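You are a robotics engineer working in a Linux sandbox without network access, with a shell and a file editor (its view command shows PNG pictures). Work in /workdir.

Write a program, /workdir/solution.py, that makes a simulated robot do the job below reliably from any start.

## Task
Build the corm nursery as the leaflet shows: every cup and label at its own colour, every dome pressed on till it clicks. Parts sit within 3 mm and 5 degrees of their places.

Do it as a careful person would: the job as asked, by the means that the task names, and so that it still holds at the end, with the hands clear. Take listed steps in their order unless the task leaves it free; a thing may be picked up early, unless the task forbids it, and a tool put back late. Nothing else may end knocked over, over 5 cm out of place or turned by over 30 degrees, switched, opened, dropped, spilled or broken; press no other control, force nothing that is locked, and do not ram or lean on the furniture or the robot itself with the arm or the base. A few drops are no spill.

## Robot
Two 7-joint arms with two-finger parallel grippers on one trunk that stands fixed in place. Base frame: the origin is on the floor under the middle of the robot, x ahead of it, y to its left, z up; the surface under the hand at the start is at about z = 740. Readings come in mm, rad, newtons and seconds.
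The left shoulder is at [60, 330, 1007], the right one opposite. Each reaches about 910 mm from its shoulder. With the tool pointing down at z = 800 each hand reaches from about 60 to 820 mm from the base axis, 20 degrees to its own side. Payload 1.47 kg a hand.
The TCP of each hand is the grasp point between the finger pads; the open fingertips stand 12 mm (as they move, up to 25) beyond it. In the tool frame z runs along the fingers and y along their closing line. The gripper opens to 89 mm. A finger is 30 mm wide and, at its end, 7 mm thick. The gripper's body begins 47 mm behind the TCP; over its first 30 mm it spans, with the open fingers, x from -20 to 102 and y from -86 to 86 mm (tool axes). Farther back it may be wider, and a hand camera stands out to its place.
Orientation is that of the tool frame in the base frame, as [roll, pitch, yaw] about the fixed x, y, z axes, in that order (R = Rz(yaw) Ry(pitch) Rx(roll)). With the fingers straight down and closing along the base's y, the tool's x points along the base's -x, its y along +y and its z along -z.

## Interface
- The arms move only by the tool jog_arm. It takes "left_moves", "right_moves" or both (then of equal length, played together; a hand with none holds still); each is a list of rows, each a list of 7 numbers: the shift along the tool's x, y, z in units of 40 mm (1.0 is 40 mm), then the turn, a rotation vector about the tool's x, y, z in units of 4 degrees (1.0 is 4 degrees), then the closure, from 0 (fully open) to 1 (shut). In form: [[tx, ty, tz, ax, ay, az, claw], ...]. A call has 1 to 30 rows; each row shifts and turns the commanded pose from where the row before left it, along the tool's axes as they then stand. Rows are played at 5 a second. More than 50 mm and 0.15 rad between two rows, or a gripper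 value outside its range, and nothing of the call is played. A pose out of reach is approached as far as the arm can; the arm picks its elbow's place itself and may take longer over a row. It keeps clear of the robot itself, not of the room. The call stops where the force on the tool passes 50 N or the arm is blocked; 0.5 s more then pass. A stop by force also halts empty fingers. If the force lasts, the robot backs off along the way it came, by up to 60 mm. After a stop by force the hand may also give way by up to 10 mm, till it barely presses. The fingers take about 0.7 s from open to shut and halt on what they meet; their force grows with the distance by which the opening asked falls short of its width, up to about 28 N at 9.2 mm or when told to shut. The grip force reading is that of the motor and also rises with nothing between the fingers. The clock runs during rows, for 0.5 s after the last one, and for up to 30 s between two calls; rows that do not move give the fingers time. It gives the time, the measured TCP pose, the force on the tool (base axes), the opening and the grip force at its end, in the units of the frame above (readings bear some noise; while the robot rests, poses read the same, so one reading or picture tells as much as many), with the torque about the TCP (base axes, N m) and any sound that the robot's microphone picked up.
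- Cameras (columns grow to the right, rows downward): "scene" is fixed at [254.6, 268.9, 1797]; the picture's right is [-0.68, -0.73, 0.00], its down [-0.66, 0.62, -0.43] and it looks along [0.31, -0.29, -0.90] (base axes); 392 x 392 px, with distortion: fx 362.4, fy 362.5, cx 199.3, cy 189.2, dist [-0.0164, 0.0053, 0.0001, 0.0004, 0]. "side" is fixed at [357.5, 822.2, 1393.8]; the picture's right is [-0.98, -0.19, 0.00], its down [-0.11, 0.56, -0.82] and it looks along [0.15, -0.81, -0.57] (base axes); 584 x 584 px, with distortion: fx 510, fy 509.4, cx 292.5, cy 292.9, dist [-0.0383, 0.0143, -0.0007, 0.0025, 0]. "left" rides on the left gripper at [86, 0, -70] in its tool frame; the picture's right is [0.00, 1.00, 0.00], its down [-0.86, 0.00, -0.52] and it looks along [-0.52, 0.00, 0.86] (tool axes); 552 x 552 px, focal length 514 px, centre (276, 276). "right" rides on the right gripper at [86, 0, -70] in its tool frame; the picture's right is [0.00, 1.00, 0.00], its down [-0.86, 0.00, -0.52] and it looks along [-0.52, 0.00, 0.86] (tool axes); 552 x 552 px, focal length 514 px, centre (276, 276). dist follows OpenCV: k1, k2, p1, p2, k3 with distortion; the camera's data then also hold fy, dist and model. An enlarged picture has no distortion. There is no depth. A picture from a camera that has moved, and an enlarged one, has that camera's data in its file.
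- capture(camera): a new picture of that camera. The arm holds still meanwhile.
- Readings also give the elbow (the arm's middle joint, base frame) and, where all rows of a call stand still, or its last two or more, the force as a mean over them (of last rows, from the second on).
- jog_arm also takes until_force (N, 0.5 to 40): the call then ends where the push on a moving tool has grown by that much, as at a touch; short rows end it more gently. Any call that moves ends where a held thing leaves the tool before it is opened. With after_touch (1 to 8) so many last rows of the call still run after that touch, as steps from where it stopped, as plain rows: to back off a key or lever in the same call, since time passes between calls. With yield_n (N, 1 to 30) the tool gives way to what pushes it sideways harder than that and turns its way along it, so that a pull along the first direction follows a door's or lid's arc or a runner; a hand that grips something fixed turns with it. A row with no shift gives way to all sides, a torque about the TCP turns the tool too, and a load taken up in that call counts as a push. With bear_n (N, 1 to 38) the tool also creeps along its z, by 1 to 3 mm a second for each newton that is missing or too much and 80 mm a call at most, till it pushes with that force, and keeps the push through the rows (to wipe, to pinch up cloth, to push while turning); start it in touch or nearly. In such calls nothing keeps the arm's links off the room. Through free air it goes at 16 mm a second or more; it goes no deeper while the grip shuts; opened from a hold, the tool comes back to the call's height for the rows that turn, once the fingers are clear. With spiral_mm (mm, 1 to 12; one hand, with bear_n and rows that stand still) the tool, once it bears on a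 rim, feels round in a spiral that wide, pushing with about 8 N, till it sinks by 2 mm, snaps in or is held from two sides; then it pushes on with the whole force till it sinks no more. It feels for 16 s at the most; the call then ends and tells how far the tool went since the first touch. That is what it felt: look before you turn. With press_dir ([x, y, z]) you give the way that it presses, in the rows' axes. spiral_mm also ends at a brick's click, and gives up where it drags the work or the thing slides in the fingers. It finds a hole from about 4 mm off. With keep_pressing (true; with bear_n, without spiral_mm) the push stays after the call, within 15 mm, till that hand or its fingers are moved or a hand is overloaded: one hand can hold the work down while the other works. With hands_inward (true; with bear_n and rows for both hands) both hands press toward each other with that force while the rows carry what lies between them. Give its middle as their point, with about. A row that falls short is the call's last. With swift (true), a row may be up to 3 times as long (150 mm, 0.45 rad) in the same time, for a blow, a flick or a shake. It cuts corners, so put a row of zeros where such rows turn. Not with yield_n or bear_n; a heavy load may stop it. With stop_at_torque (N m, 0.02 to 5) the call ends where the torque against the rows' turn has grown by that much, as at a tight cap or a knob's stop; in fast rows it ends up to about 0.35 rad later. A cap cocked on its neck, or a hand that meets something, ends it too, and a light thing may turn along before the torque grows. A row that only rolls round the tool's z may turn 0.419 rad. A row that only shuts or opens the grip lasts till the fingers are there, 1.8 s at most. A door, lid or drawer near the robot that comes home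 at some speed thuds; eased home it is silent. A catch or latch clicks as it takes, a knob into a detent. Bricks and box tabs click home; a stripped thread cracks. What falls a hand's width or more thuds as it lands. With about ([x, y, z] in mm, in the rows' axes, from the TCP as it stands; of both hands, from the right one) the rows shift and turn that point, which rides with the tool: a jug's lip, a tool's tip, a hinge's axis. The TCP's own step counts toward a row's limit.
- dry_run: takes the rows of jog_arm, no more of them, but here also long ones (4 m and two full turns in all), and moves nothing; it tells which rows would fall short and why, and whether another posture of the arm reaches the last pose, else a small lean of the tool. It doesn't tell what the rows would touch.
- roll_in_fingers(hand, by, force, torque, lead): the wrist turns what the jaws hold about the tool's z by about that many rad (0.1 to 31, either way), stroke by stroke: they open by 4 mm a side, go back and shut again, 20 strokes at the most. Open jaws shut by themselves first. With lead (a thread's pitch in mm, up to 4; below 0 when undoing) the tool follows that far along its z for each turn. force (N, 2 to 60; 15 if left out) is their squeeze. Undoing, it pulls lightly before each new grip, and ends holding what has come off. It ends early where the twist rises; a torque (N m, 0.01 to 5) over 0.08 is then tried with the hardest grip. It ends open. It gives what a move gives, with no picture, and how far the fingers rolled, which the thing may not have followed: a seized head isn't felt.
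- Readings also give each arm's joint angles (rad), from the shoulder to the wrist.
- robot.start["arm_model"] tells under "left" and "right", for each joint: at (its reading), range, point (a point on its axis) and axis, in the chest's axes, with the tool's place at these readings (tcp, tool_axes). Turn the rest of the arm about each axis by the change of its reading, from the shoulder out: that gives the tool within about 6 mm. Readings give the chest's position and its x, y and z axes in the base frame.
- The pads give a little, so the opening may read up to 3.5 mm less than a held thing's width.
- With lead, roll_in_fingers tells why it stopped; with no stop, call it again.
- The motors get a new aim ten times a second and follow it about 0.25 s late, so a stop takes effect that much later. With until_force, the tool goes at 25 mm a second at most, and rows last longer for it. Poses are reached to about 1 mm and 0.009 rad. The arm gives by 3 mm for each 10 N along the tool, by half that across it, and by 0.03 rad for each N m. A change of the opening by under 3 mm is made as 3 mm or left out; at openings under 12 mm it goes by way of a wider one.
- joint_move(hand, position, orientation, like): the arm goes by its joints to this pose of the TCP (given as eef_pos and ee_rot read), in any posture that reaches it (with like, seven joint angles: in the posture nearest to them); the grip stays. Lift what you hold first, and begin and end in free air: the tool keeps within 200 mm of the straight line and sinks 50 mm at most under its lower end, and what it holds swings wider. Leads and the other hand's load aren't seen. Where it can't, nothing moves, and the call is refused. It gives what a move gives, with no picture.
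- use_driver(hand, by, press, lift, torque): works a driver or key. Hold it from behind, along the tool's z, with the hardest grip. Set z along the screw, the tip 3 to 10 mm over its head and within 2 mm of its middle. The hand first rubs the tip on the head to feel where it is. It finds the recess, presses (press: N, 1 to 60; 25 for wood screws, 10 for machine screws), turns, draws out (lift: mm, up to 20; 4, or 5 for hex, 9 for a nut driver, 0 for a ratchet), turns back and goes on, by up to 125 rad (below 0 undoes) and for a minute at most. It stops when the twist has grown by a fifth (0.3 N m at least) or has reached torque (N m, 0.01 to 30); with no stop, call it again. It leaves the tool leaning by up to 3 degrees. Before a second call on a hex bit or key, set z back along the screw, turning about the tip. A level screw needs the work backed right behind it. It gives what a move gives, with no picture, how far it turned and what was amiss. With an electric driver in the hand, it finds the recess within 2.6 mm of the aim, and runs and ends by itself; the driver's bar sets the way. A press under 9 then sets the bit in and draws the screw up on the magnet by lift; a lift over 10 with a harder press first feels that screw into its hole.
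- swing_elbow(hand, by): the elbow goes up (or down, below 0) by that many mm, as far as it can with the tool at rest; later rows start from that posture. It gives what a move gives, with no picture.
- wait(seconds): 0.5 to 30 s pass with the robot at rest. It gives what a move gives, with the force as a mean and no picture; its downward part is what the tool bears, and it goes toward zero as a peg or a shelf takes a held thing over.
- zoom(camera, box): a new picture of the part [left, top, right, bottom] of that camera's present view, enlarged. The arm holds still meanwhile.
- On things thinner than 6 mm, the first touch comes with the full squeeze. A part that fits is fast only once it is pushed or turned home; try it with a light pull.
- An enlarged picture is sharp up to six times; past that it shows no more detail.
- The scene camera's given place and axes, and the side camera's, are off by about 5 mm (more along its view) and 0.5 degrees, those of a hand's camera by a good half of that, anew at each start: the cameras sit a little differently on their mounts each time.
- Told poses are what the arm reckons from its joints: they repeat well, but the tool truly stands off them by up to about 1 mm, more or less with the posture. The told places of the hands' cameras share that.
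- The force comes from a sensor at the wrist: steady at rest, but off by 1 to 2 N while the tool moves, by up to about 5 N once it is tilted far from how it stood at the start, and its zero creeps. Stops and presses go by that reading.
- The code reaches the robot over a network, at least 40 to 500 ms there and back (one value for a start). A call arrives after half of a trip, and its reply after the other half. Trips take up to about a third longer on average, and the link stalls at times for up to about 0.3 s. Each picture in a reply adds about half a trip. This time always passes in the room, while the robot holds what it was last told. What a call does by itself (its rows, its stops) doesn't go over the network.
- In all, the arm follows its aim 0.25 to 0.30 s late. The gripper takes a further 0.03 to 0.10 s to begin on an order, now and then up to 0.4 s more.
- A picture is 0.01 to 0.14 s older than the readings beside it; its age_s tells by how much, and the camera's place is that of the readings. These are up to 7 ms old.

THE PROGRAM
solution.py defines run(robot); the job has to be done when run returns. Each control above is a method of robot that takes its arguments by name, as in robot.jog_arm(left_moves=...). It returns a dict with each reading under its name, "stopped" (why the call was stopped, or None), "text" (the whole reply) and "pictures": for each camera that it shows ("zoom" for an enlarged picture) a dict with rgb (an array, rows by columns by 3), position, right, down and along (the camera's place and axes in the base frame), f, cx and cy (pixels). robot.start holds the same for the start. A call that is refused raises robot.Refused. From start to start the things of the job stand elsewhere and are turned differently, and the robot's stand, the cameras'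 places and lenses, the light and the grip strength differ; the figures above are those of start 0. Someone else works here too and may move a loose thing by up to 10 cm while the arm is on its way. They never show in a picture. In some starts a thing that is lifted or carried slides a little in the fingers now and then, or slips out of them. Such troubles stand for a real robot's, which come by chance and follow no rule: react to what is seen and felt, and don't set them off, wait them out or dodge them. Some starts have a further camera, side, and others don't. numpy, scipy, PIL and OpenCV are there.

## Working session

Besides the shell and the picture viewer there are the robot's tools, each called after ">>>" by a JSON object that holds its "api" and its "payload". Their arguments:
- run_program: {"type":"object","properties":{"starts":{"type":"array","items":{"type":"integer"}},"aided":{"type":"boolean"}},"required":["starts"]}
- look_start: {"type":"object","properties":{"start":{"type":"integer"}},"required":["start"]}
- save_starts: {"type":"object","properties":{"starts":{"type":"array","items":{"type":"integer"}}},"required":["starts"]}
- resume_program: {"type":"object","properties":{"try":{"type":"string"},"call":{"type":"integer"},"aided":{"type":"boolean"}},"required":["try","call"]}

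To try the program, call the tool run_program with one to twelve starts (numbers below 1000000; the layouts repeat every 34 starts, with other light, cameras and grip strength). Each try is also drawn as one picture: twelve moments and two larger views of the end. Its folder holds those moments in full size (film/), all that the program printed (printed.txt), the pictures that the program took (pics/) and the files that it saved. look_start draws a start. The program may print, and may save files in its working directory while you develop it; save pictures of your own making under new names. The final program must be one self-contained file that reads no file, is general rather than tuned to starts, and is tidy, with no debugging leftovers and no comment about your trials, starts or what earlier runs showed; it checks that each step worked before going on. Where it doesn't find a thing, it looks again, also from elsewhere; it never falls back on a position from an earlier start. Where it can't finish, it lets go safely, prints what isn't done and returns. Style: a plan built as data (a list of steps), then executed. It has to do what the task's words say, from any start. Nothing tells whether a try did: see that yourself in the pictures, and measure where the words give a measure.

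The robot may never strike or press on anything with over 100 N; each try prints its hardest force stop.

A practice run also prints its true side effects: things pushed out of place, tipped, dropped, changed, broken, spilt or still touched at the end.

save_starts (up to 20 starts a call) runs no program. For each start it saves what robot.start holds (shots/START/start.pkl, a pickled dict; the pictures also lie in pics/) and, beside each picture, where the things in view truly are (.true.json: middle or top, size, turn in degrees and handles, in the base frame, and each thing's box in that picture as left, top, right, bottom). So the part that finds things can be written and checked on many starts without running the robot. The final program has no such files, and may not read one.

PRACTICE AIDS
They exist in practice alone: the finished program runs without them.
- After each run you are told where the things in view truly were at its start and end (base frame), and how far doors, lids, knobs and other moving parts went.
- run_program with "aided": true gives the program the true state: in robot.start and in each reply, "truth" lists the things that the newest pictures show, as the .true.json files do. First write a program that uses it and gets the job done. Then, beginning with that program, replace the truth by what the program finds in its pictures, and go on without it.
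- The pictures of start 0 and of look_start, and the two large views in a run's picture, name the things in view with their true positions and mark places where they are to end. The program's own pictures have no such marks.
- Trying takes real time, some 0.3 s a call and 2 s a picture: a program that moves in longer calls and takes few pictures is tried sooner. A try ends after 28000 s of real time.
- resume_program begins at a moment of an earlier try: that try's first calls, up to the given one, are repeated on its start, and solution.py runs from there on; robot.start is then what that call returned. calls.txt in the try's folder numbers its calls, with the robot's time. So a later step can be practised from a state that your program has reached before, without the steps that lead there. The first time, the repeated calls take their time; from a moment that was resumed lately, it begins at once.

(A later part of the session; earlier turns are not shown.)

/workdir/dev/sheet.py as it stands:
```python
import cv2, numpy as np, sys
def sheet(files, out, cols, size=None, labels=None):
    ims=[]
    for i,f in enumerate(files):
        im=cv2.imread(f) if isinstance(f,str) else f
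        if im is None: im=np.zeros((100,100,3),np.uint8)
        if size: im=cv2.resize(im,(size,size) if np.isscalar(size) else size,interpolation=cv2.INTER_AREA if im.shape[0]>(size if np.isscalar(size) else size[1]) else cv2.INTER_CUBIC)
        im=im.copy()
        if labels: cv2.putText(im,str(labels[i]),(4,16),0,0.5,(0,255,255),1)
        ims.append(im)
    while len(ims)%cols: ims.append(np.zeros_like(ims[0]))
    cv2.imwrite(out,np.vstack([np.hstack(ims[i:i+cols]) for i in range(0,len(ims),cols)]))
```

View /workdir/tmp/a.png

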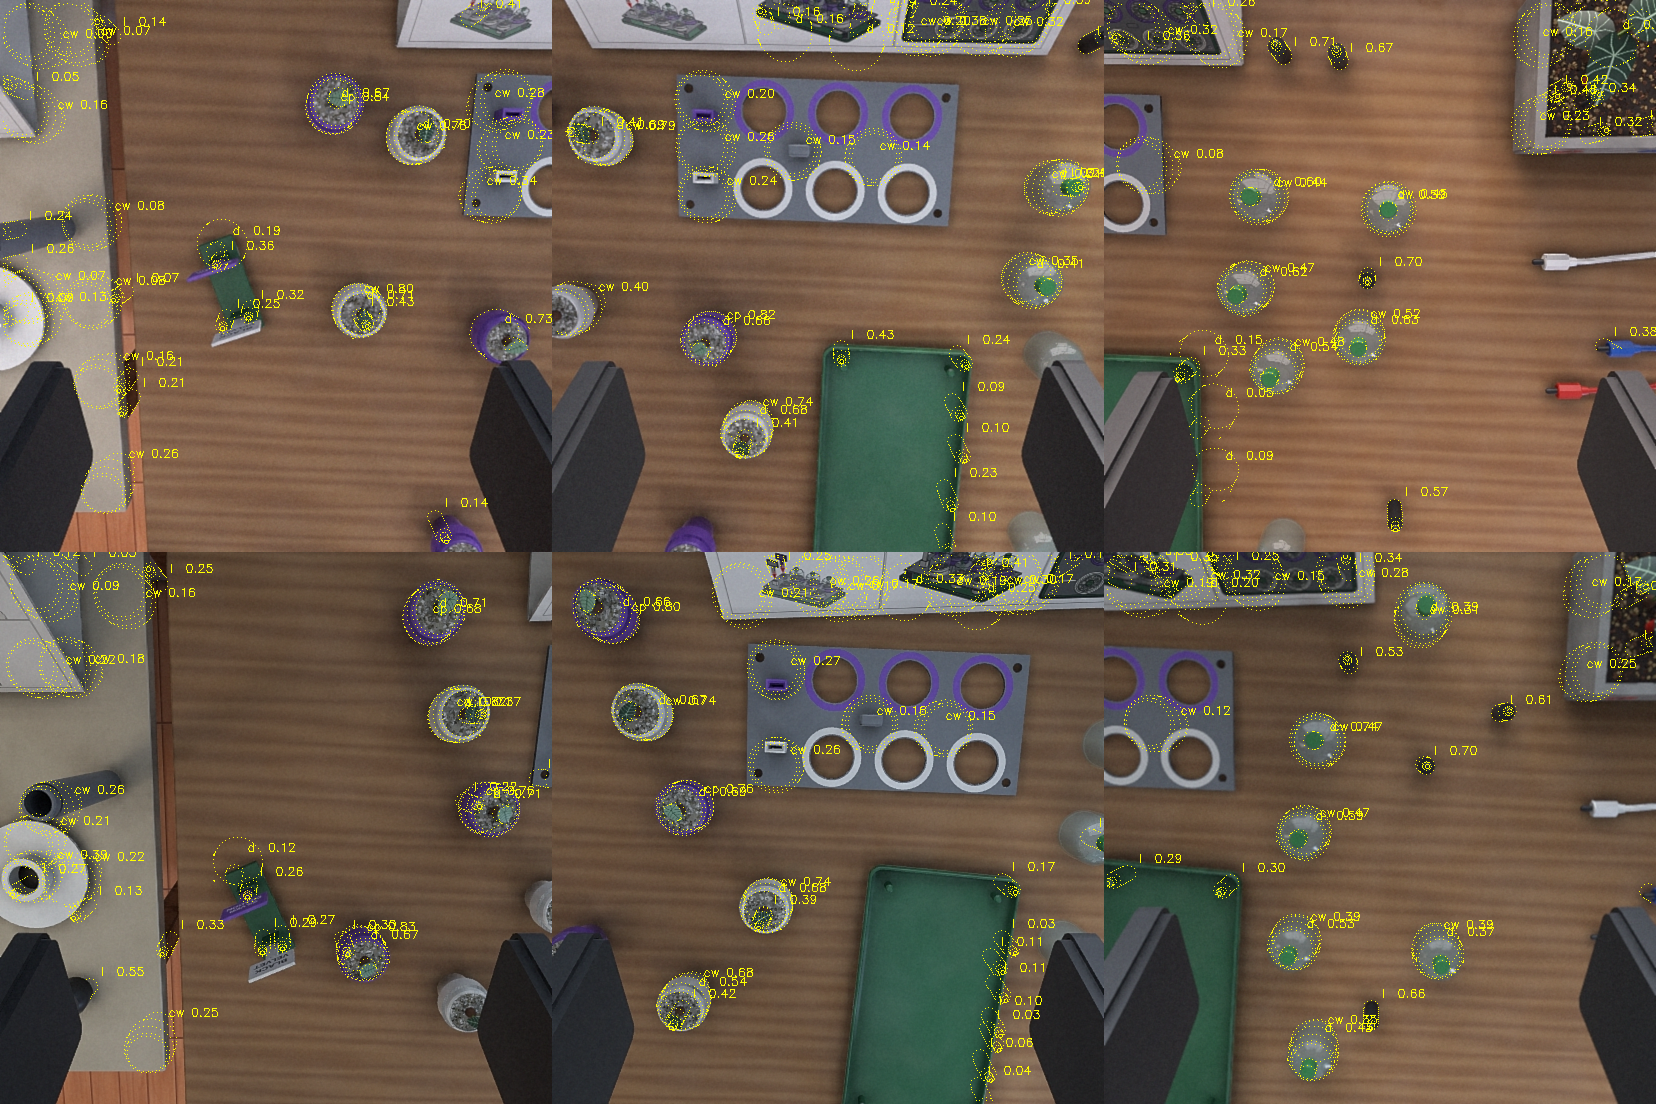

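View /workdir/tmp/b.png

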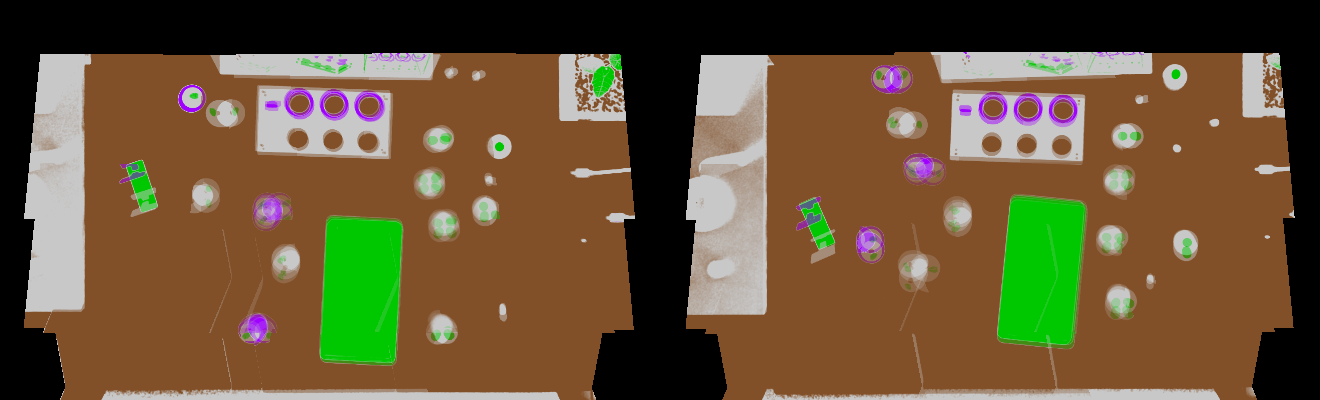

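```bash
cd /workdir; ls; ls src dev; wc -l src/* dev/*.py; cat src/a_head.py src/b_arm.py
```

```text
dev
pics
runs
shots
solution.py
src
start0
tmp
dev:
edge0.py
grid.py
lib0.py
m1.py
m2.py
offline.py
sheet.py
t1.py
t_survey.py

src:
a_head.py
b_arm.py
c_shapes.py
d_vision.py
e_find.py
   43 src/a_head.py
   90 src/b_arm.py
  167 src/c_shapes.py
  138 src/d_vision.py
  114 src/e_find.py
   41 dev/edge0.py
   21 dev/grid.py
   52 dev/lib0.py
   25 dev/m1.py
   24 dev/m2.py
   21 dev/offline.py
   12 dev/sheet.py
   20 dev/t1.py
   12 dev/t_survey.py
  780 total
"""Builds the corm nursery: legs, deck, white cups, purple cups, domes, labels.

Lengths are in mm and angles in degrees. Places are in the robot's base frame.
"""
from dataclasses import dataclass, field, replace

import cv2
import numpy as np
from scipy.optimize import least_squares
from scipy.spatial.transform import Rotation

TABLE = 740.0
UP = np.array([0.0, 0.0, 1.0])


class Trouble(Exception):
    """A step didn't work; the text tells why."""


def vec(*values):
    return np.array(values, float)


def unit(v):
    return v / np.linalg.norm(v, axis=-1, keepdims=True)


def turn(axis, degrees):
    return Rotation.from_rotvec(np.radians(degrees) * np.asarray(axis, float)).as_matrix()


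def heading(v):
    return np.degrees(np.arctan2(v[1], v[0]))


def wrap(degrees, period=360.0):
    return (degrees + period / 2) % period - period / 2


def tool_axes(yaw, tilt):
    """Fingers down, the camera toward yaw, the tips swung toward the camera's side by tilt."""
    return turn(UP, yaw) @ turn((0, 1, 0), -tilt) @ np.diag([1.0, -1.0, -1.0])


# ---------------------------------------------------------------- the arms

FULL_OPENING = 89.0
CAMERA_PLACE = vec(86, 0, -70)
CAMERA_AXIS = unit(vec(-0.52, 0, 0.86))
ROW_SHIFT, ROW_TURN, MAX_ROWS = 35.0, 7.5, 30
WRIST_TWIST = 150.0


def tip_depth(opening):
    """How far the fingertips stand beyond the TCP."""
    swing = 35.5 - (FULL_OPENING - opening) / 2
    return np.sqrt(55.0 ** 2 - swing ** 2) - 30.0


class Arm:
    """One arm. It keeps the commanded pose (place, yaw, tilt) and the latest readings."""

    def __init__(self, robot, side):
        self.robot, self.side = robot, side
        model = robot.start["arm_model"][side]
        joints = np.array(model["point"], float)
        tool = np.array(model["tcp"], float) - joints[5]
        along = np.array(model["tool_axes"][2], float)
        self.shoulder = joints[0] + np.array(robot.start["chest position"], float)
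        self.stretch = np.linalg.norm(joints[3] - joints[1]) + np.linalg.norm(joints[5] - joints[3])
        self.wrist_back = abs(tool @ along)
        self.wrist_aside = np.linalg.norm(tool - (tool @ along) * along)
        self.read(robot.start)
        self.claw = 0.0
        self.place, self.axes = self.tcp.copy(), self.tcp_axes.copy()

    def read(self, reply):
        self.reply = reply
        self.tcp = np.array(reply[self.side + "_eef_pos"], float)
        self.tcp_axes = Rotation.from_euler("xyz", reply[self.side + "_ee_rot"]).as_matrix()
        self.force = np.array(reply[self.side + "_force"], float)
        self.opening = reply[self.side + "_opening"]
        self.joints = reply[self.side + "_joint angles"]

    def twist(self, place, yaw):
        """The camera's side, counted from the way the arm points; the wrist can't pass 180."""
        return wrap(yaw - heading(place - self.shoulder))

    def spare_reach(self, place, yaw, tilt):
        along = tool_axes(yaw, tilt)[:, 2]
        flange = place - self.wrist_back * along - self.shoulder
        outward = unit(flange * (1, 1, 0))
        wrist = flange - self.wrist_aside * unit(outward - (outward @ along) * along)
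        span = np.linalg.norm(wrist)
        return min(self.stretch - span, span - 190.0, np.linalg.norm(wrist[:2]) - 90.0)

    def reaches(self, place, yaw, tilt, spare=12.0):
        return abs(self.twist(place, yaw)) <= WRIST_TWIST and self.spare_reach(place, yaw, tilt) >= spare

    def take_posture(self, place, yaw, tilt):
        """Goes by the joints to a pose in free air, with the elbow up."""
        sign = -1 if self.side == "left" else 1
        like = [sign * np.radians(heading(place - self.shoulder)), -0.3, 0, 1.5, 0, 1.2,
                -np.radians(self.twist(place, yaw))]
        self.read(self.robot.joint_move(
            hand=self.side, position=place.tolist(), like=[float(v) for v in like],
            orientation=Rotation.from_matrix(tool_axes(yaw, tilt)).as_euler("xyz").tolist()))
        self.place, self.axes = self.tcp.copy(), self.tcp_axes.copy()
        self.yaw, self.tilt = yaw, tilt
        print(self.side, like, self.joints)

    def jog(self, rows, **options):
        self.read(self.robot.jog_arm(**{self.side + "_moves": rows}, **options))

    def rows_through(self, poses):
        rows, place, axes = [], self.place, self.axes
        for next_place, next_axes in poses:
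            shift = axes.T @ (next_place - place) / 40.0
            swing = np.degrees(Rotation.from_matrix(axes.T @ next_axes).as_rotvec()) / 4.0
            rows.append([*shift.tolist(), *swing.tolist(), self.claw])
            place, axes = next_place, next_axes
        return rows

    def travel(self, place, yaw, tilt):
        d_yaw = self.twist(place, yaw) - self.twist(self.place, self.yaw) + wrap(heading(place - self.shoulder) - heading(self.place - self.shoulder))
        n = int(np.ceil(max(np.linalg.norm(place - self.place) / ROW_SHIFT, np.hypot(d_yaw, tilt - self.tilt) / ROW_TURN, 1)))
        poses = [(self.place + (place - self.place) * s, tool_axes(self.yaw + d_yaw * s, self.tilt + (tilt - self.tilt) * s)) for s in np.arange(1, n + 1) / n]
        for i in range(0, n, MAX_ROWS):
            part = poses[i:i + MAX_ROWS]
            self.jog(self.rows_through(part))
            self.place, self.axes = part[-1]
        self.yaw, self.tilt = yaw, tilt
        if np.linalg.norm(self.tcp - place) > 3: print('short', place, self.tcp, self.reply['text'][-300:])
```

```bash
cd /workdir; cat src/c_shapes.py src/d_vision.py
```

```text
# ---------------------------------------------------------------- the parts' shapes
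# A shape is a list of solids and marks. Its origin is the middle of the part's foot.


def circle(centre, radius, gap):
    count = max(12, int(2 * np.pi * radius / gap))
    a = np.arange(count) * 2 * np.pi / count
    return (centre + radius * np.c_[np.cos(a), np.sin(a), 0 * a]), np.c_[-np.sin(a), np.cos(a), 0 * a]


def line(start, end, gap):
    count = max(3, int(np.linalg.norm(end - start) / gap))
    share = (np.arange(count)[:, None] + 1.0) / (count + 1)
    return start + share * (end - start), np.tile(unit(end - start), (count, 1))


class Lathe:
    """A solid of revolution from (radius, height) corners; rims names those that show as circles."""

    def __init__(self, corners, rims, at=(0, 0, 0), opaque=True):
        self.corners, self.rims, self.at, self.opaque = np.array(corners, float), rims, vec(*at), opaque

    def edges(self, eye, gap):
        found = [circle(self.at + UP * self.corners[i, 1], self.corners[i, 0], gap) for i in self.rims]
        eye = eye - self.at
        for (r0, z0), (r1, z1) in zip(self.corners, self.corners[1:]):
            if z1 - z0 < 2.0:
                continue
            cosine = (r0 + (r1 - r0) / (z1 - z0) * (eye[2] - z0)) / max(np.hypot(*eye[:2]), 1e-6)
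            for sign in (-1, 1) if abs(cosine) < 0.9 else ():
                a = np.arctan2(eye[1], eye[0]) + sign * np.arccos(cosine)
                out = vec(np.cos(a), np.sin(a), 0)
                found.append(line(self.at + r0 * out + z0 * UP, self.at + r1 * out + z1 * UP, gap))
        return found

    def hides(self, points, eye):
        hidden = np.zeros(len(points), bool)
        if not self.opaque:
            return hidden
        start, way = points - self.at, unit(eye - points)
        radii, heights = self.corners.T
        middle = UP * heights.mean() - start
        nearest = (middle * way).sum(1)
        size = np.hypot(radii.max(), np.abs(heights - heights.mean()).max())
        near = np.flatnonzero(np.linalg.norm(middle - nearest[:, None] * way, axis=1) < size)
        steps = np.maximum(nearest[near, None] - size, 0.6) + np.linspace(0, 2 * size, 50)
        probe = start[near, None] + steps[..., None] * way[near, None]
        radius = np.interp(probe[..., 2], heights + 1e-6 * np.arange(len(heights)), radii, left=0, right=0)
        hidden[near] = (np.hypot(probe[..., 0], probe[..., 1]) < radius - 0.15).any(1)
        return hidden


class Block:
    """A box between two corners."""

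    def __init__(self, low, high, shows=True):
        self.low, self.high, self.shows = np.minimum(vec(*low), high), np.maximum(vec(*low), high), shows

    def edges(self, eye, gap):
        found = []
        for axis in range(3) if self.shows else ():
            for first, second in ((0, 0), (0, 1), (1, 0), (1, 1)):
                start = np.where(np.roll([0, first, second], axis), self.high, self.low)
                end = start.copy()
                end[axis] = self.high[axis]
                found.append(line(start, end, gap))
        return found

    def hides(self, points, eye):
        way = eye - points + 1e-9
        a, b = (self.low + 0.05 - points) / way, (self.high - 0.05 - points) / way
        enter, leave = np.minimum(a, b).max(1), np.maximum(a, b).min(1)
        return (enter < leave) & (leave > 0) & (enter < 1)


class Marks:
    """Circles (x, y, z, radius) and rectangles (x, y, z, half length, half width, corner) on level faces."""

    def __init__(self, circles=(), rectangles=()):
        self.circles, self.rectangles = circles, rectangles

    def edges(self, eye, gap):
        found = [circle(vec(x, y, z), radius, gap) for x, y, z, radius in self.circles]
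        for x, y, z, a, b, corner in self.rectangles:
            for s in (-1, 1):
                found.append(line(vec(x - a + corner, y + s * b, z), vec(x + a - corner, y + s * b, z), gap))
                found.append(line(vec(x + s * a, y - b + corner, z), vec(x + s * a, y + b - corner, z), gap))
        return found

    def hides(self, points, eye):
        return np.zeros(len(points), bool)


PEGS = [(x, y) for x in (-121.0, 121.0) for y in (-54.0, 54.0)]
RINGS = {"white": [(x, -36.0) for x in (-50.0, 20.0, 90.0)], "purple": [(x, 36.0) for x in (-50.0, 20.0, 90.0)]}
SOCKETS = {"white": (-103.0, -27.5), "purple": (-103.0, 27.5)}
HANDLE = -15.0
BASE_FLOOR, LEG_SHOULDER, DECK_PLATE, CUP_FLANGE, CUP_STEP = 6.0, 31.0, 4.0, 27.0, 41.0

SHAPES = {
    "base": [Marks(rectangles=[(0, 0, 13, 142, 75, 12)]),
             *[Lathe([(4, 6), (4, 18.3), (2.3, 20)], (0, 1, 2), (x, y, 0)) for x, y in PEGS]],
    "leg": [Lathe([(8, 0), (8, 31), (3.8, 31), (3.8, 37.5), (1.9, 40)], (0, 1, 2, 3, 4))],
    "deck": [Marks([(x, y, 4, r) for row in RINGS.values() for x, y in row for r in (22.2, 28.5)]
                   + [(x, y, 4, 4.4) for x, y in PEGS],
                   [(0, 0, 4, 132, 66, 0)] + [(x, y, 24, a, b, 0) for x, y in SOCKETS.values()
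                                              for a, b in ((9.5, 5), (7.8, 3.3))]),
             Block((HANDLE - 10, -5, 4), (HANDLE + 10, 5, 28), shows=False),
             *[Block((x - 9.5, y - 5, 4), (x + 9.5, y + 5, 24), shows=False) for x, y in SOCKETS.values()]],
    "cup": [Lathe([(17, 0), (20.3, 27), (25, 27), (25, 41), (22, 41), (22, 47.5), (20.7, 49), (19.5, 49)],
                  (0, 2, 3, 5, 7))],
    "dome": [Lathe([(8, 42), (8, 54), (7, 55)], (0, 1)),
             Lathe([(25, 0), (25, 27), (23.5, 33), (19.5, 38), (14, 41)], (0,), opaque=False)],
    "label": [Block((-6, -1.5, 0), (6, 1.5, 50)), Block((-22, -1.5, 50), (22, 1.5, 78))],
    "stand": [Marks(rectangles=[(0, 0, 7.5, 18, 50, 3)])],
}

# Room that each part takes: (x, y, half length, half width, rounding, height).
ROOM = {
    "base": [(0, 0, 142, 75, 0, 6), *[(0, y, 140, 0, 2, 14) for y in (-73, 73)],
             *[(x, 0, 0, 73, 2, 14) for x in (-140, 140)], *[(x, y, 0, 0, 4, 20) for x, y in PEGS]],
    "leg": [(0, 0, 0, 0, 8, 40)],
    "deck": [(0, 0, 132, 66, 0, 4), (HANDLE, 0, 10, 5, 0, 28), *[(x, y, 9.5, 5, 0, 24) for x, y in SOCKETS.values()]],
    "cup": [(0, 0, 0, 0, 25, 49), (0, 0, 0, 0, 18, 72)],
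    "dome": [(0, 0, 0, 0, 25, 42), (0, 0, 0, 0, 8, 55)],
    "label": [(0, 0, 22, 2, 0, 78)],
    "stand": [(0, 0, 18, 50, 0, 8), *[(0, y, 9.5, 5, 0, 30) for y in (-30, 30)]],
}


@dataclass(eq=False)
class Thing:
    kind: str
    place: np.ndarray
    axes: np.ndarray = field(default_factory=lambda: np.eye(3))
    colour: str = None
    match: float = 0.0

    @property
    def shape(self):
        return SHAPES[self.kind]

    @property
    def yaw(self):
        return heading(self.axes[:, 0])

    @property
    def lean(self):
        return np.degrees(np.arccos(np.clip(self.axes[2, 2], -1, 1)))

    def point(self, local):
        return self.place + np.asarray(local, float) @ self.axes.T

    def local(self, points):
        return (points - self.place) @ self.axes


@dataclass(eq=False)
class Fingers(Thing):
    opening: float = FULL_OPENING

    @property
    def shape(self):
        inner, tip = self.opening / 2 + 0.3, tip_depth(self.opening)
        return [Block((-16.5, s * inner, tip - 55), (16.5, s * (inner + 20), tip + 2.5), shows=False) for s in (-1, 1)]


# ---------------------------------------------------------------- pictures and model fitting


def sample(image, pixels, border=cv2.BORDER_REPLICATE):
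    """Reads an image at a table of (column, row) places."""
    grid = (pixels - 0.5).astype(np.float32)
    return cv2.remap(image, grid[..., 0], grid[..., 1], cv2.INTER_LINEAR, borderMode=border)


class View:
    """A hand camera's picture, with the camera's place set right by its mount's measured error."""

    def __init__(self, picture, mount_error, fingers):
        self.picture, self.fingers = picture, fingers
        self.f, self.centre = picture["f"], vec(picture["cx"], picture["cy"])
        self.size = vec(*picture["rgb"].shape[1::-1])
        self.set_mount(mount_error)
        self.light = np.log(picture["rgb"].astype(np.float32) + 16.0)
        self.slopes = {}

    def set_mount(self, error):
        told = np.array([self.picture[k] for k in ("right", "down", "along")], float).T
        self.eye = np.array(self.picture["position"], float) + told @ error[:3]
        self.axes = told @ Rotation.from_rotvec(np.radians(error[3:])).as_matrix()

    def project(self, points):
        seen = (points - self.eye) @ self.axes
        return self.centre + self.f * seen[..., :2] / np.maximum(seen[..., 2:], 1.0)

    def on_level(self, pixels, height):
        flat = (np.asarray(pixels, float) - self.centre) / self.f
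        rays = np.concatenate([flat, np.ones_like(flat[..., :1])], -1) @ self.axes.T
        return self.eye + rays * (height - self.eye[2]) / np.minimum(rays[..., 2:], -1e-3)

    def pixels_per_mm(self, point):
        return self.f / max((point - self.eye) @ self.axes[:, 2], 30.0)

    def shows(self, points, others=(), border=3.0):
        """Which of the points are in the picture and hidden by neither the fingers nor the others."""
        pixels = self.project(points)
        seen = ((pixels > border) & (pixels < self.size - border)).all(1)
        for thing in (self.fingers, *others):
            local, eye = thing.local(points), thing.local(self.eye)
            for solid in thing.shape:
                seen[seen] = ~solid.hides(local[seen], eye)
        return seen

    def edge_strength(self, pixels, normals, blur):
        """How strong an edge runs across the normals, in units of the picture's usual slope."""
        if blur not in self.slopes:
            soft = cv2.GaussianBlur(self.light, (0, 0), blur)
            du, dv = cv2.Scharr(soft, cv2.CV_32F, 1, 0) / 32, cv2.Scharr(soft, cv2.CV_32F, 0, 1) / 32
            tensor = np.dstack([(du * du).sum(2), (du * dv).sum(2), (dv * dv).sum(2)])
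            self.slopes[blur] = tensor / max(np.median(tensor[..., 0] + tensor[..., 2]), 2e-5 / blur ** 2)
        uu, uv, vv = np.moveaxis(sample(self.slopes[blur], pixels, cv2.BORDER_CONSTANT), -1, 0)
        u, v = normals[..., 0], normals[..., 1]
        across = u * u * uu + 2 * u * v * uv + v * v * vv
        return np.sqrt(np.maximum(across - 3 * (uu + vv - across), 0))

    def outline(self, thing, others=(), gap=4.0):
        """Points on the thing's visible edges, in its own frame, and the edges' normals in the picture."""
        eye = thing.local(self.eye)
        edges = [e for solid in thing.shape for e in solid.edges(eye, gap / self.pixels_per_mm(thing.place))]
        local, tangents = (np.vstack(part) for part in zip(*edges))
        seen = self.shows(thing.point(local), (thing, *others))
        local, tangents = local[seen], tangents[seen]
        along = self.project(thing.point(local + 0.1 * tangents)) - self.project(thing.point(local))
        return local, unit(along + 1e-9)[:, ::-1] * (1, -1)


def shifted(thing, change, frame, pivot):
    """The thing moved by three shifts and three turns (about pivot), given in frame."""
    swing = Rotation.from_rotvec(frame @ np.radians(change[3:])).as_matrix()
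    return replace(thing, place=pivot + swing @ (thing.place - pivot) + frame @ change[:3], axes=swing @ thing.axes)


def sweep(view, thing, spans, others=(), frame=np.eye(3), pivot=None):
    """Tries the thing on a grid of poses, as wide as the six spans, and gives the best of them."""
    pivot = thing.place if pivot is None else pivot
    local, normals = view.outline(thing, others, gap=6.0)
    if len(local) < 8:
        return thing
    keep = np.linspace(0, len(local) - 1, min(len(local), 260)).astype(int)
    arms, normals = thing.point(local[keep]) - pivot, normals[keep]
    scale = view.pixels_per_mm(pivot)
    travel = np.array(spans, float) * scale * np.r_[np.ones(3), np.full(3, np.radians(np.linalg.norm(arms, axis=1).mean()))]
    step = 1.5
    while np.prod(2 * np.ceil(travel / step) + 1) > 9000:
        step *= 1.15
    axes = [np.linspace(-span, span, int(2 * np.ceil(t / step) + 1)) for span, t in zip(spans, travel)]
    changes = np.stack(np.meshgrid(*axes, indexing="ij"), -1).reshape(-1, 6)
    swings = Rotation.from_rotvec(np.radians(changes[:, 3:]) @ frame.T).as_matrix()
    points = pivot + arms @ swings.transpose(0, 2, 1) + (changes[:, :3] @ frame.T)[:, None]
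    strength = view.edge_strength(view.project(points), normals, max(1.0, round(step * 0.6 * 2) / 2))
    score = (strength / (strength + 4.0)).mean(1)
    return shifted(thing, changes[np.argmax(score)], frame, pivot)


def settle(view, thing, play, others=(), frame=np.eye(3), pivot=None):
    """Draws the thing's edges onto those in the picture, within the play of its six freedoms.

    The result's match is the share of its visible edges that the picture bears out.
    """
    pivot = thing.place if pivot is None else pivot
    play = np.maximum(np.array(play, float), 1e-4)
    change, now = np.zeros(6), thing
    for reach in (6.0, 4.0, 3.0, 2.0, 2.0):
        local, normals = view.outline(now, others)
        if len(local) < 8:
            return replace(thing, match=0.0)
        offsets = np.arange(-reach - 0.25, reach + 0.3, 0.25)
        pixels = view.project(now.point(local))
        strength = view.edge_strength(pixels[:, None] + offsets[:, None] * normals[:, None], normals[:, None], 1.2)
        peaks = (strength[:, 1:-1] >= strength[:, :-2]) & (strength[:, 1:-1] > strength[:, 2:])
        merit = (strength / (strength + 4.0))[:, 1:-1] * peaks * np.exp(-(offsets[1:-1] / reach) ** 2)
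        best = merit.argmax(1)
        found = np.take_along_axis(strength[:, 1:-1] * peaks, best[:, None], 1)[:, 0]
        aims = pixels + offsets[1:-1][best, None] * normals
        for _ in range(4):
            points = now.point(local)
            pixels = view.project(points)
            miss = ((aims - pixels) * normals).sum(1)
            slope = np.stack([((view.project(points + 0.01 * a) - pixels) * normals).sum(1) / 0.01 for a in frame.T], 1)
            arms = (points - pivot) @ frame - change[:3]
            jacobian = np.c_[slope, np.radians(np.cross(arms, slope))]
            weight = found ** 2 / (found ** 2 + 9.0) / (1 + (3 * miss / reach) ** 2) ** 2
            normal = jacobian.T @ (jacobian * weight[:, None]) + np.diag(4.0 / play ** 2)
            change = change + np.linalg.solve(normal, jacobian.T @ (weight * miss) - 4.0 * change / play ** 2)
            now = shifted(thing, change, frame, pivot)
    return replace(now, match=float(np.mean((found > 2.0) & (np.abs(miss) < 1.5))))


def locate(view, thing, reach, swing=0.0, others=()):
    """Finds a thing that stands level within reach and swing of where it is thought to be."""
    rough = sweep(view, thing, (reach, reach, 0, 0, 0, swing), others)
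    return settle(view, rough, (3, 3, 0, 0, 0, min(swing, 3)), others)
```

```bash
cd /workdir; cat src/e_find.py dev/offline.py dev/t1.py dev/t_survey.py
```

```text
# ---------------------------------------------------------------- finding things on the table

MAP_CORNER, MAP_CELL, MAP_SHAPE = vec(170, -660), 2.0, (400, 660)
WOOD_TINT = vec(-0.26, -0.27)
COLOURS = ("wood", "green", "purple", "grey")


def wood_tint(views):
    """The table's colour in these pictures, as (green less red, blue less green)."""
    tints = np.vstack([np.diff(view.light[:360:4, ::4].reshape(-1, 3)) for view in views])
    tint = np.median(tints[tints.sum(1) < np.percentile(tints.sum(1), 60)], axis=0)
    return np.median(tints[np.linalg.norm(tints - tint, axis=1) < 0.12], axis=0)


def colours(view, tint):
    """For each pixel, how much it is each of COLOURS, from 0 to 1."""
    a, b = np.moveaxis(np.diff(cv2.GaussianBlur(view.light, (0, 0), 0.8)) - tint + WOOD_TINT, -1, 0)
    green = np.clip((a - 0.10) / 0.10, 0, 1) * np.clip((0.02 - b) / 0.06, 0, 1)
    purple = np.clip((b - 0.17) / 0.12, 0, 1) * np.clip((-0.02 - a) / 0.08, 0, 1)
    wood = np.clip((-0.22 - a - b) / 0.12, 0, 1) * np.clip(-a / 0.08, 0, 1)
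    return np.dstack([wood, green, purple, np.clip(1 - wood - green - purple, 0, 1)]).astype(np.float32)


def map_points(height):
    rows, columns = np.indices(MAP_SHAPE)
    return np.dstack([MAP_CORNER[0] + MAP_CELL * rows, MAP_CORNER[1] + MAP_CELL * columns, np.full(MAP_SHAPE, height)])


def flatten(view, image, height):
    """The image laid onto the table's map at this height, and which cells it shows."""
    points = map_points(height)
    seen = view.shows(points.reshape(-1, 3)).reshape(MAP_SHAPE)
    return sample(image, view.project(points)), seen


def stencil(reach, yaw=0.0):
    """The x and y of the map's cells round a thing turned by yaw, in the thing's frame."""
    steps = np.arange(-int(reach / MAP_CELL), int(reach / MAP_CELL) + 1) * MAP_CELL
    x, y = np.meshgrid(steps, steps, indexing="ij")
    c, s = np.cos(np.radians(yaw)), np.sin(np.radians(yaw))
    return c * x + s * y, c * y - s * x


def mean_under(image, mask):
    return cv2.filter2D(image, -1, (mask / mask.sum()).astype(np.float32), borderType=cv2.BORDER_CONSTANT)


def ring_mean(image, inner, outer):
    radius = np.hypot(*stencil(outer))
    return mean_under(image, (radius >= inner) & (radius <= outer))


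def summits(score, least, apart):
    """The x and y of the score's peaks, best first."""
    size = 2 * int(apart / MAP_CELL) + 1
    score = cv2.GaussianBlur(score, (0, 0), 0.7)
    cells = np.argwhere((score >= cv2.dilate(score, np.ones((size, size)))) & (score > least))
    return [MAP_CORNER + MAP_CELL * cell for cell in sorted(cells, key=lambda c: -score[tuple(c)])[:14]]


def best_pose(kind, score_at, yaws):
    """The thing at the place and yaw where score_at(yaw) peaks."""
    best = None
    for yaw in yaws:
        score = score_at(yaw)
        cell = np.unravel_index(np.argmax(score), MAP_SHAPE)
        if best is None or score[cell] > best.match:
            place = vec(*(MAP_CORNER + MAP_CELL * vec(*cell)), TABLE)
            best = Thing(kind, place, turn(UP, yaw), match=float(score[cell]))
    return best


def find_green_plate(kind, green, half_x, half_y, step):
    def score_at(yaw):
        x, y = stencil(np.hypot(half_x, half_y) + 16, yaw)
        outside = np.maximum(np.abs(x) - half_x, np.abs(y) - half_y)
        return mean_under(green, outside < 0) - 2 * mean_under(green, (outside > 4) & (outside < 14))
    return best_pose(kind, score_at, np.arange(0, 180, step))


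def find_deck(wood, purple, grey):
    def score_at(yaw):
        x, y = stencil(150, yaw)
        near = {colour: np.min([np.hypot(x - a, y - b) for a, b in row], 0) for colour, row in RINGS.items()}
        plate = (np.abs(x) < 130) & (np.abs(y) < 64) & (near["white"] > 23) & (near["purple"] > 30)
        return (mean_under(purple, np.abs(near["purple"] - 25) < 3) + mean_under(grey, plate)
                - mean_under(grey, near["white"] < 16)) / 2
    return best_pose("deck", score_at, np.arange(0, 360, 4))


def share(view, image, points):
    """The image's mean over those of the points that are in view."""
    seen = view.shows(points)
    return sample(image, view.project(points[seen])[None])[0].mean(0) if seen.any() else 0 * image[0, 0]


def round_candidates(view, shades):
    """Places in one picture where a cup, a dome or a leg may stand."""
    flat, seen = flatten(view, shades, TABLE + 46)
    wood, _, purple, grey = np.moveaxis(flat * seen[..., None], -1, 0).copy()
    filled = ring_mean(seen - wood, 6, 17)
    for colour, rim in (("purple", purple), ("white", grey)):
        score = ring_mean(rim, 20, 24) + filled - 1 - 0.5 * ring_mean(rim, 29, 33)
        yield from (Thing("cup", vec(*at, TABLE), colour=colour) for at in summits(score, 0.5, 20))
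    flat, seen = flatten(view, shades[..., 1].copy(), TABLE + 51)
    score = ring_mean(flat * seen, 0, 7) - 2 * ring_mean(flat * seen, 14, 20)
    yield from (Thing("dome", vec(*at, TABLE)) for at in summits(score, 0.4, 15))
    flat, seen = flatten(view, np.dstack([view.light.mean(2), shades[..., 0]]), TABLE + 17)
    light, wood = np.moveaxis(flat, -1, 0).copy()
    score = (ring_mean(light, 16, 22) - ring_mean(light, 0, 6)) * ring_mean(1 - wood, 0, 6) * seen
    score *= ring_mean(wood + ~seen, 16, 26).astype(np.float32) > 0.35
    yield from (Thing("leg", vec(*at, TABLE)) for at in summits(score, 0.12, 12))

import sys,glob,json,re,pickle,time
sys.path.insert(0,'/workdir/dev')
src=''.join(open(f).read() for f in sorted(glob.glob('/workdir/src/[a-z]_*.py')))
exec(compile(src,'sol','exec'))
from sheet import sheet
np.set_printoptions(precision=2,suppress=True,linewidth=200)
def load(png):
    p={k:(np.array(v) if isinstance(v,list) else v) for k,v in json.load(open(png[:-4]+'.json')).items()}
    p['rgb']=cv2.imread(png)[...,::-1].copy(); return p
def mkview(p,err=np.zeros(6),opening=89.):
    M=np.array([p['right'],p['down'],p['along']]).T
    a=CAMERA_AXIS; C=np.array([[0,1,0],[-a[2],0,a[0]],a]).T
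    R=M@C.T
    return View(p,err,Fingers('fingers',p['position']-R@CAMERA_PLACE,R,opening=opening))
def draw(im,view,thing,others=(),col=(0,255,255),s=1,text=None):
    l,n=view.outline(thing,others)
    for u,v in view.project(thing.point(l))*s:
        im[int(v),int(u)]=col
        if s>1: im[int(v)-1:int(v)+1,int(u)-1:int(u)+1]=col
    if text is not None:
        u,v=view.project(thing.place)*s; cv2.putText(im,text,(int(u)+10,int(v)-10),0,0.4,col,1)
exec(open('/workdir/dev/offline.py').read())
out=[]
for run in ('runs/010_start34','runs/010_start36'):
    V={h:[mkview(load(f)) for f in sorted(glob.glob(f'{run}/pics/*_{h}.png'))[1:]] for h in('left','right')}
    tot=np.zeros(MAP_SHAPE+(4,),np.float32); cnt=np.zeros(MAP_SHAPE,np.float32)
    t0=time.time()
    for h in V:
        tint=wood_tint(V[h]); print(tint)
        for v in V[h]:
            sh=colours(v,tint); f,s=flatten(v,sh,TABLE+7); tot+=f*s[...,None]; cnt+=s
            im=v.picture['rgb'][...,::-1].copy()
            for c in round_candidates(v,sh):
                c2=locate(v,c,5); draw(im,v,c2,text=f'{c.kind[0]}{(c.colour or " ")[0]} {c2.match:.2f}')
            out.append(im)
    print(time.time()-t0)
    m=tot/np.maximum(cnt,1)[...,None]; w,g,p,gr=np.moveaxis(m,-1,0).copy()
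    for t in (find_green_plate('base',g,142,75,3),find_green_plate('stand',g,18,50,5),find_deck(w,p,gr)): print(t.kind,t.place,t.yaw,t.match,time.time()-t0)
    cv2.imwrite(f'tmp/map{run[-2:]}.png',(m@np.array([[40,80,130],[0,200,0],[255,0,160],[200,200,200]]))[::-1,::-1])
sheet([out[i] for i in (1,2,5,9,10,13)],'tmp/a.png',3)
sheet(['tmp/map34.png','tmp/map36.png'],'tmp/b.png',2)
import pickle
np.set_printoptions(precision=2,suppress=True,linewidth=200)
def run(robot):
    arms={h:Arm(robot,h) for h in('left','right')}
    for h,s in(('left',1),('right',-1)):
        arms[h].take_posture(vec(380,s*420,1130),s*10,20); 
    for h,s in(('left',1),('right',-1)):
        a=arms[h]
        for x,y in((480,330),(700,330),(700,0),(480,0)) if s==1 else ((480,-330),(700,-330),(700,-60),(480,-60)):
            R=tool_axes(0,21); p=vec(x,y,1250)-R@CAMERA_PLACE
            a.travel(p,0,21); robot.capture(camera=h)
        a.travel(vec(250,s*520,1100),s*45,0)
```

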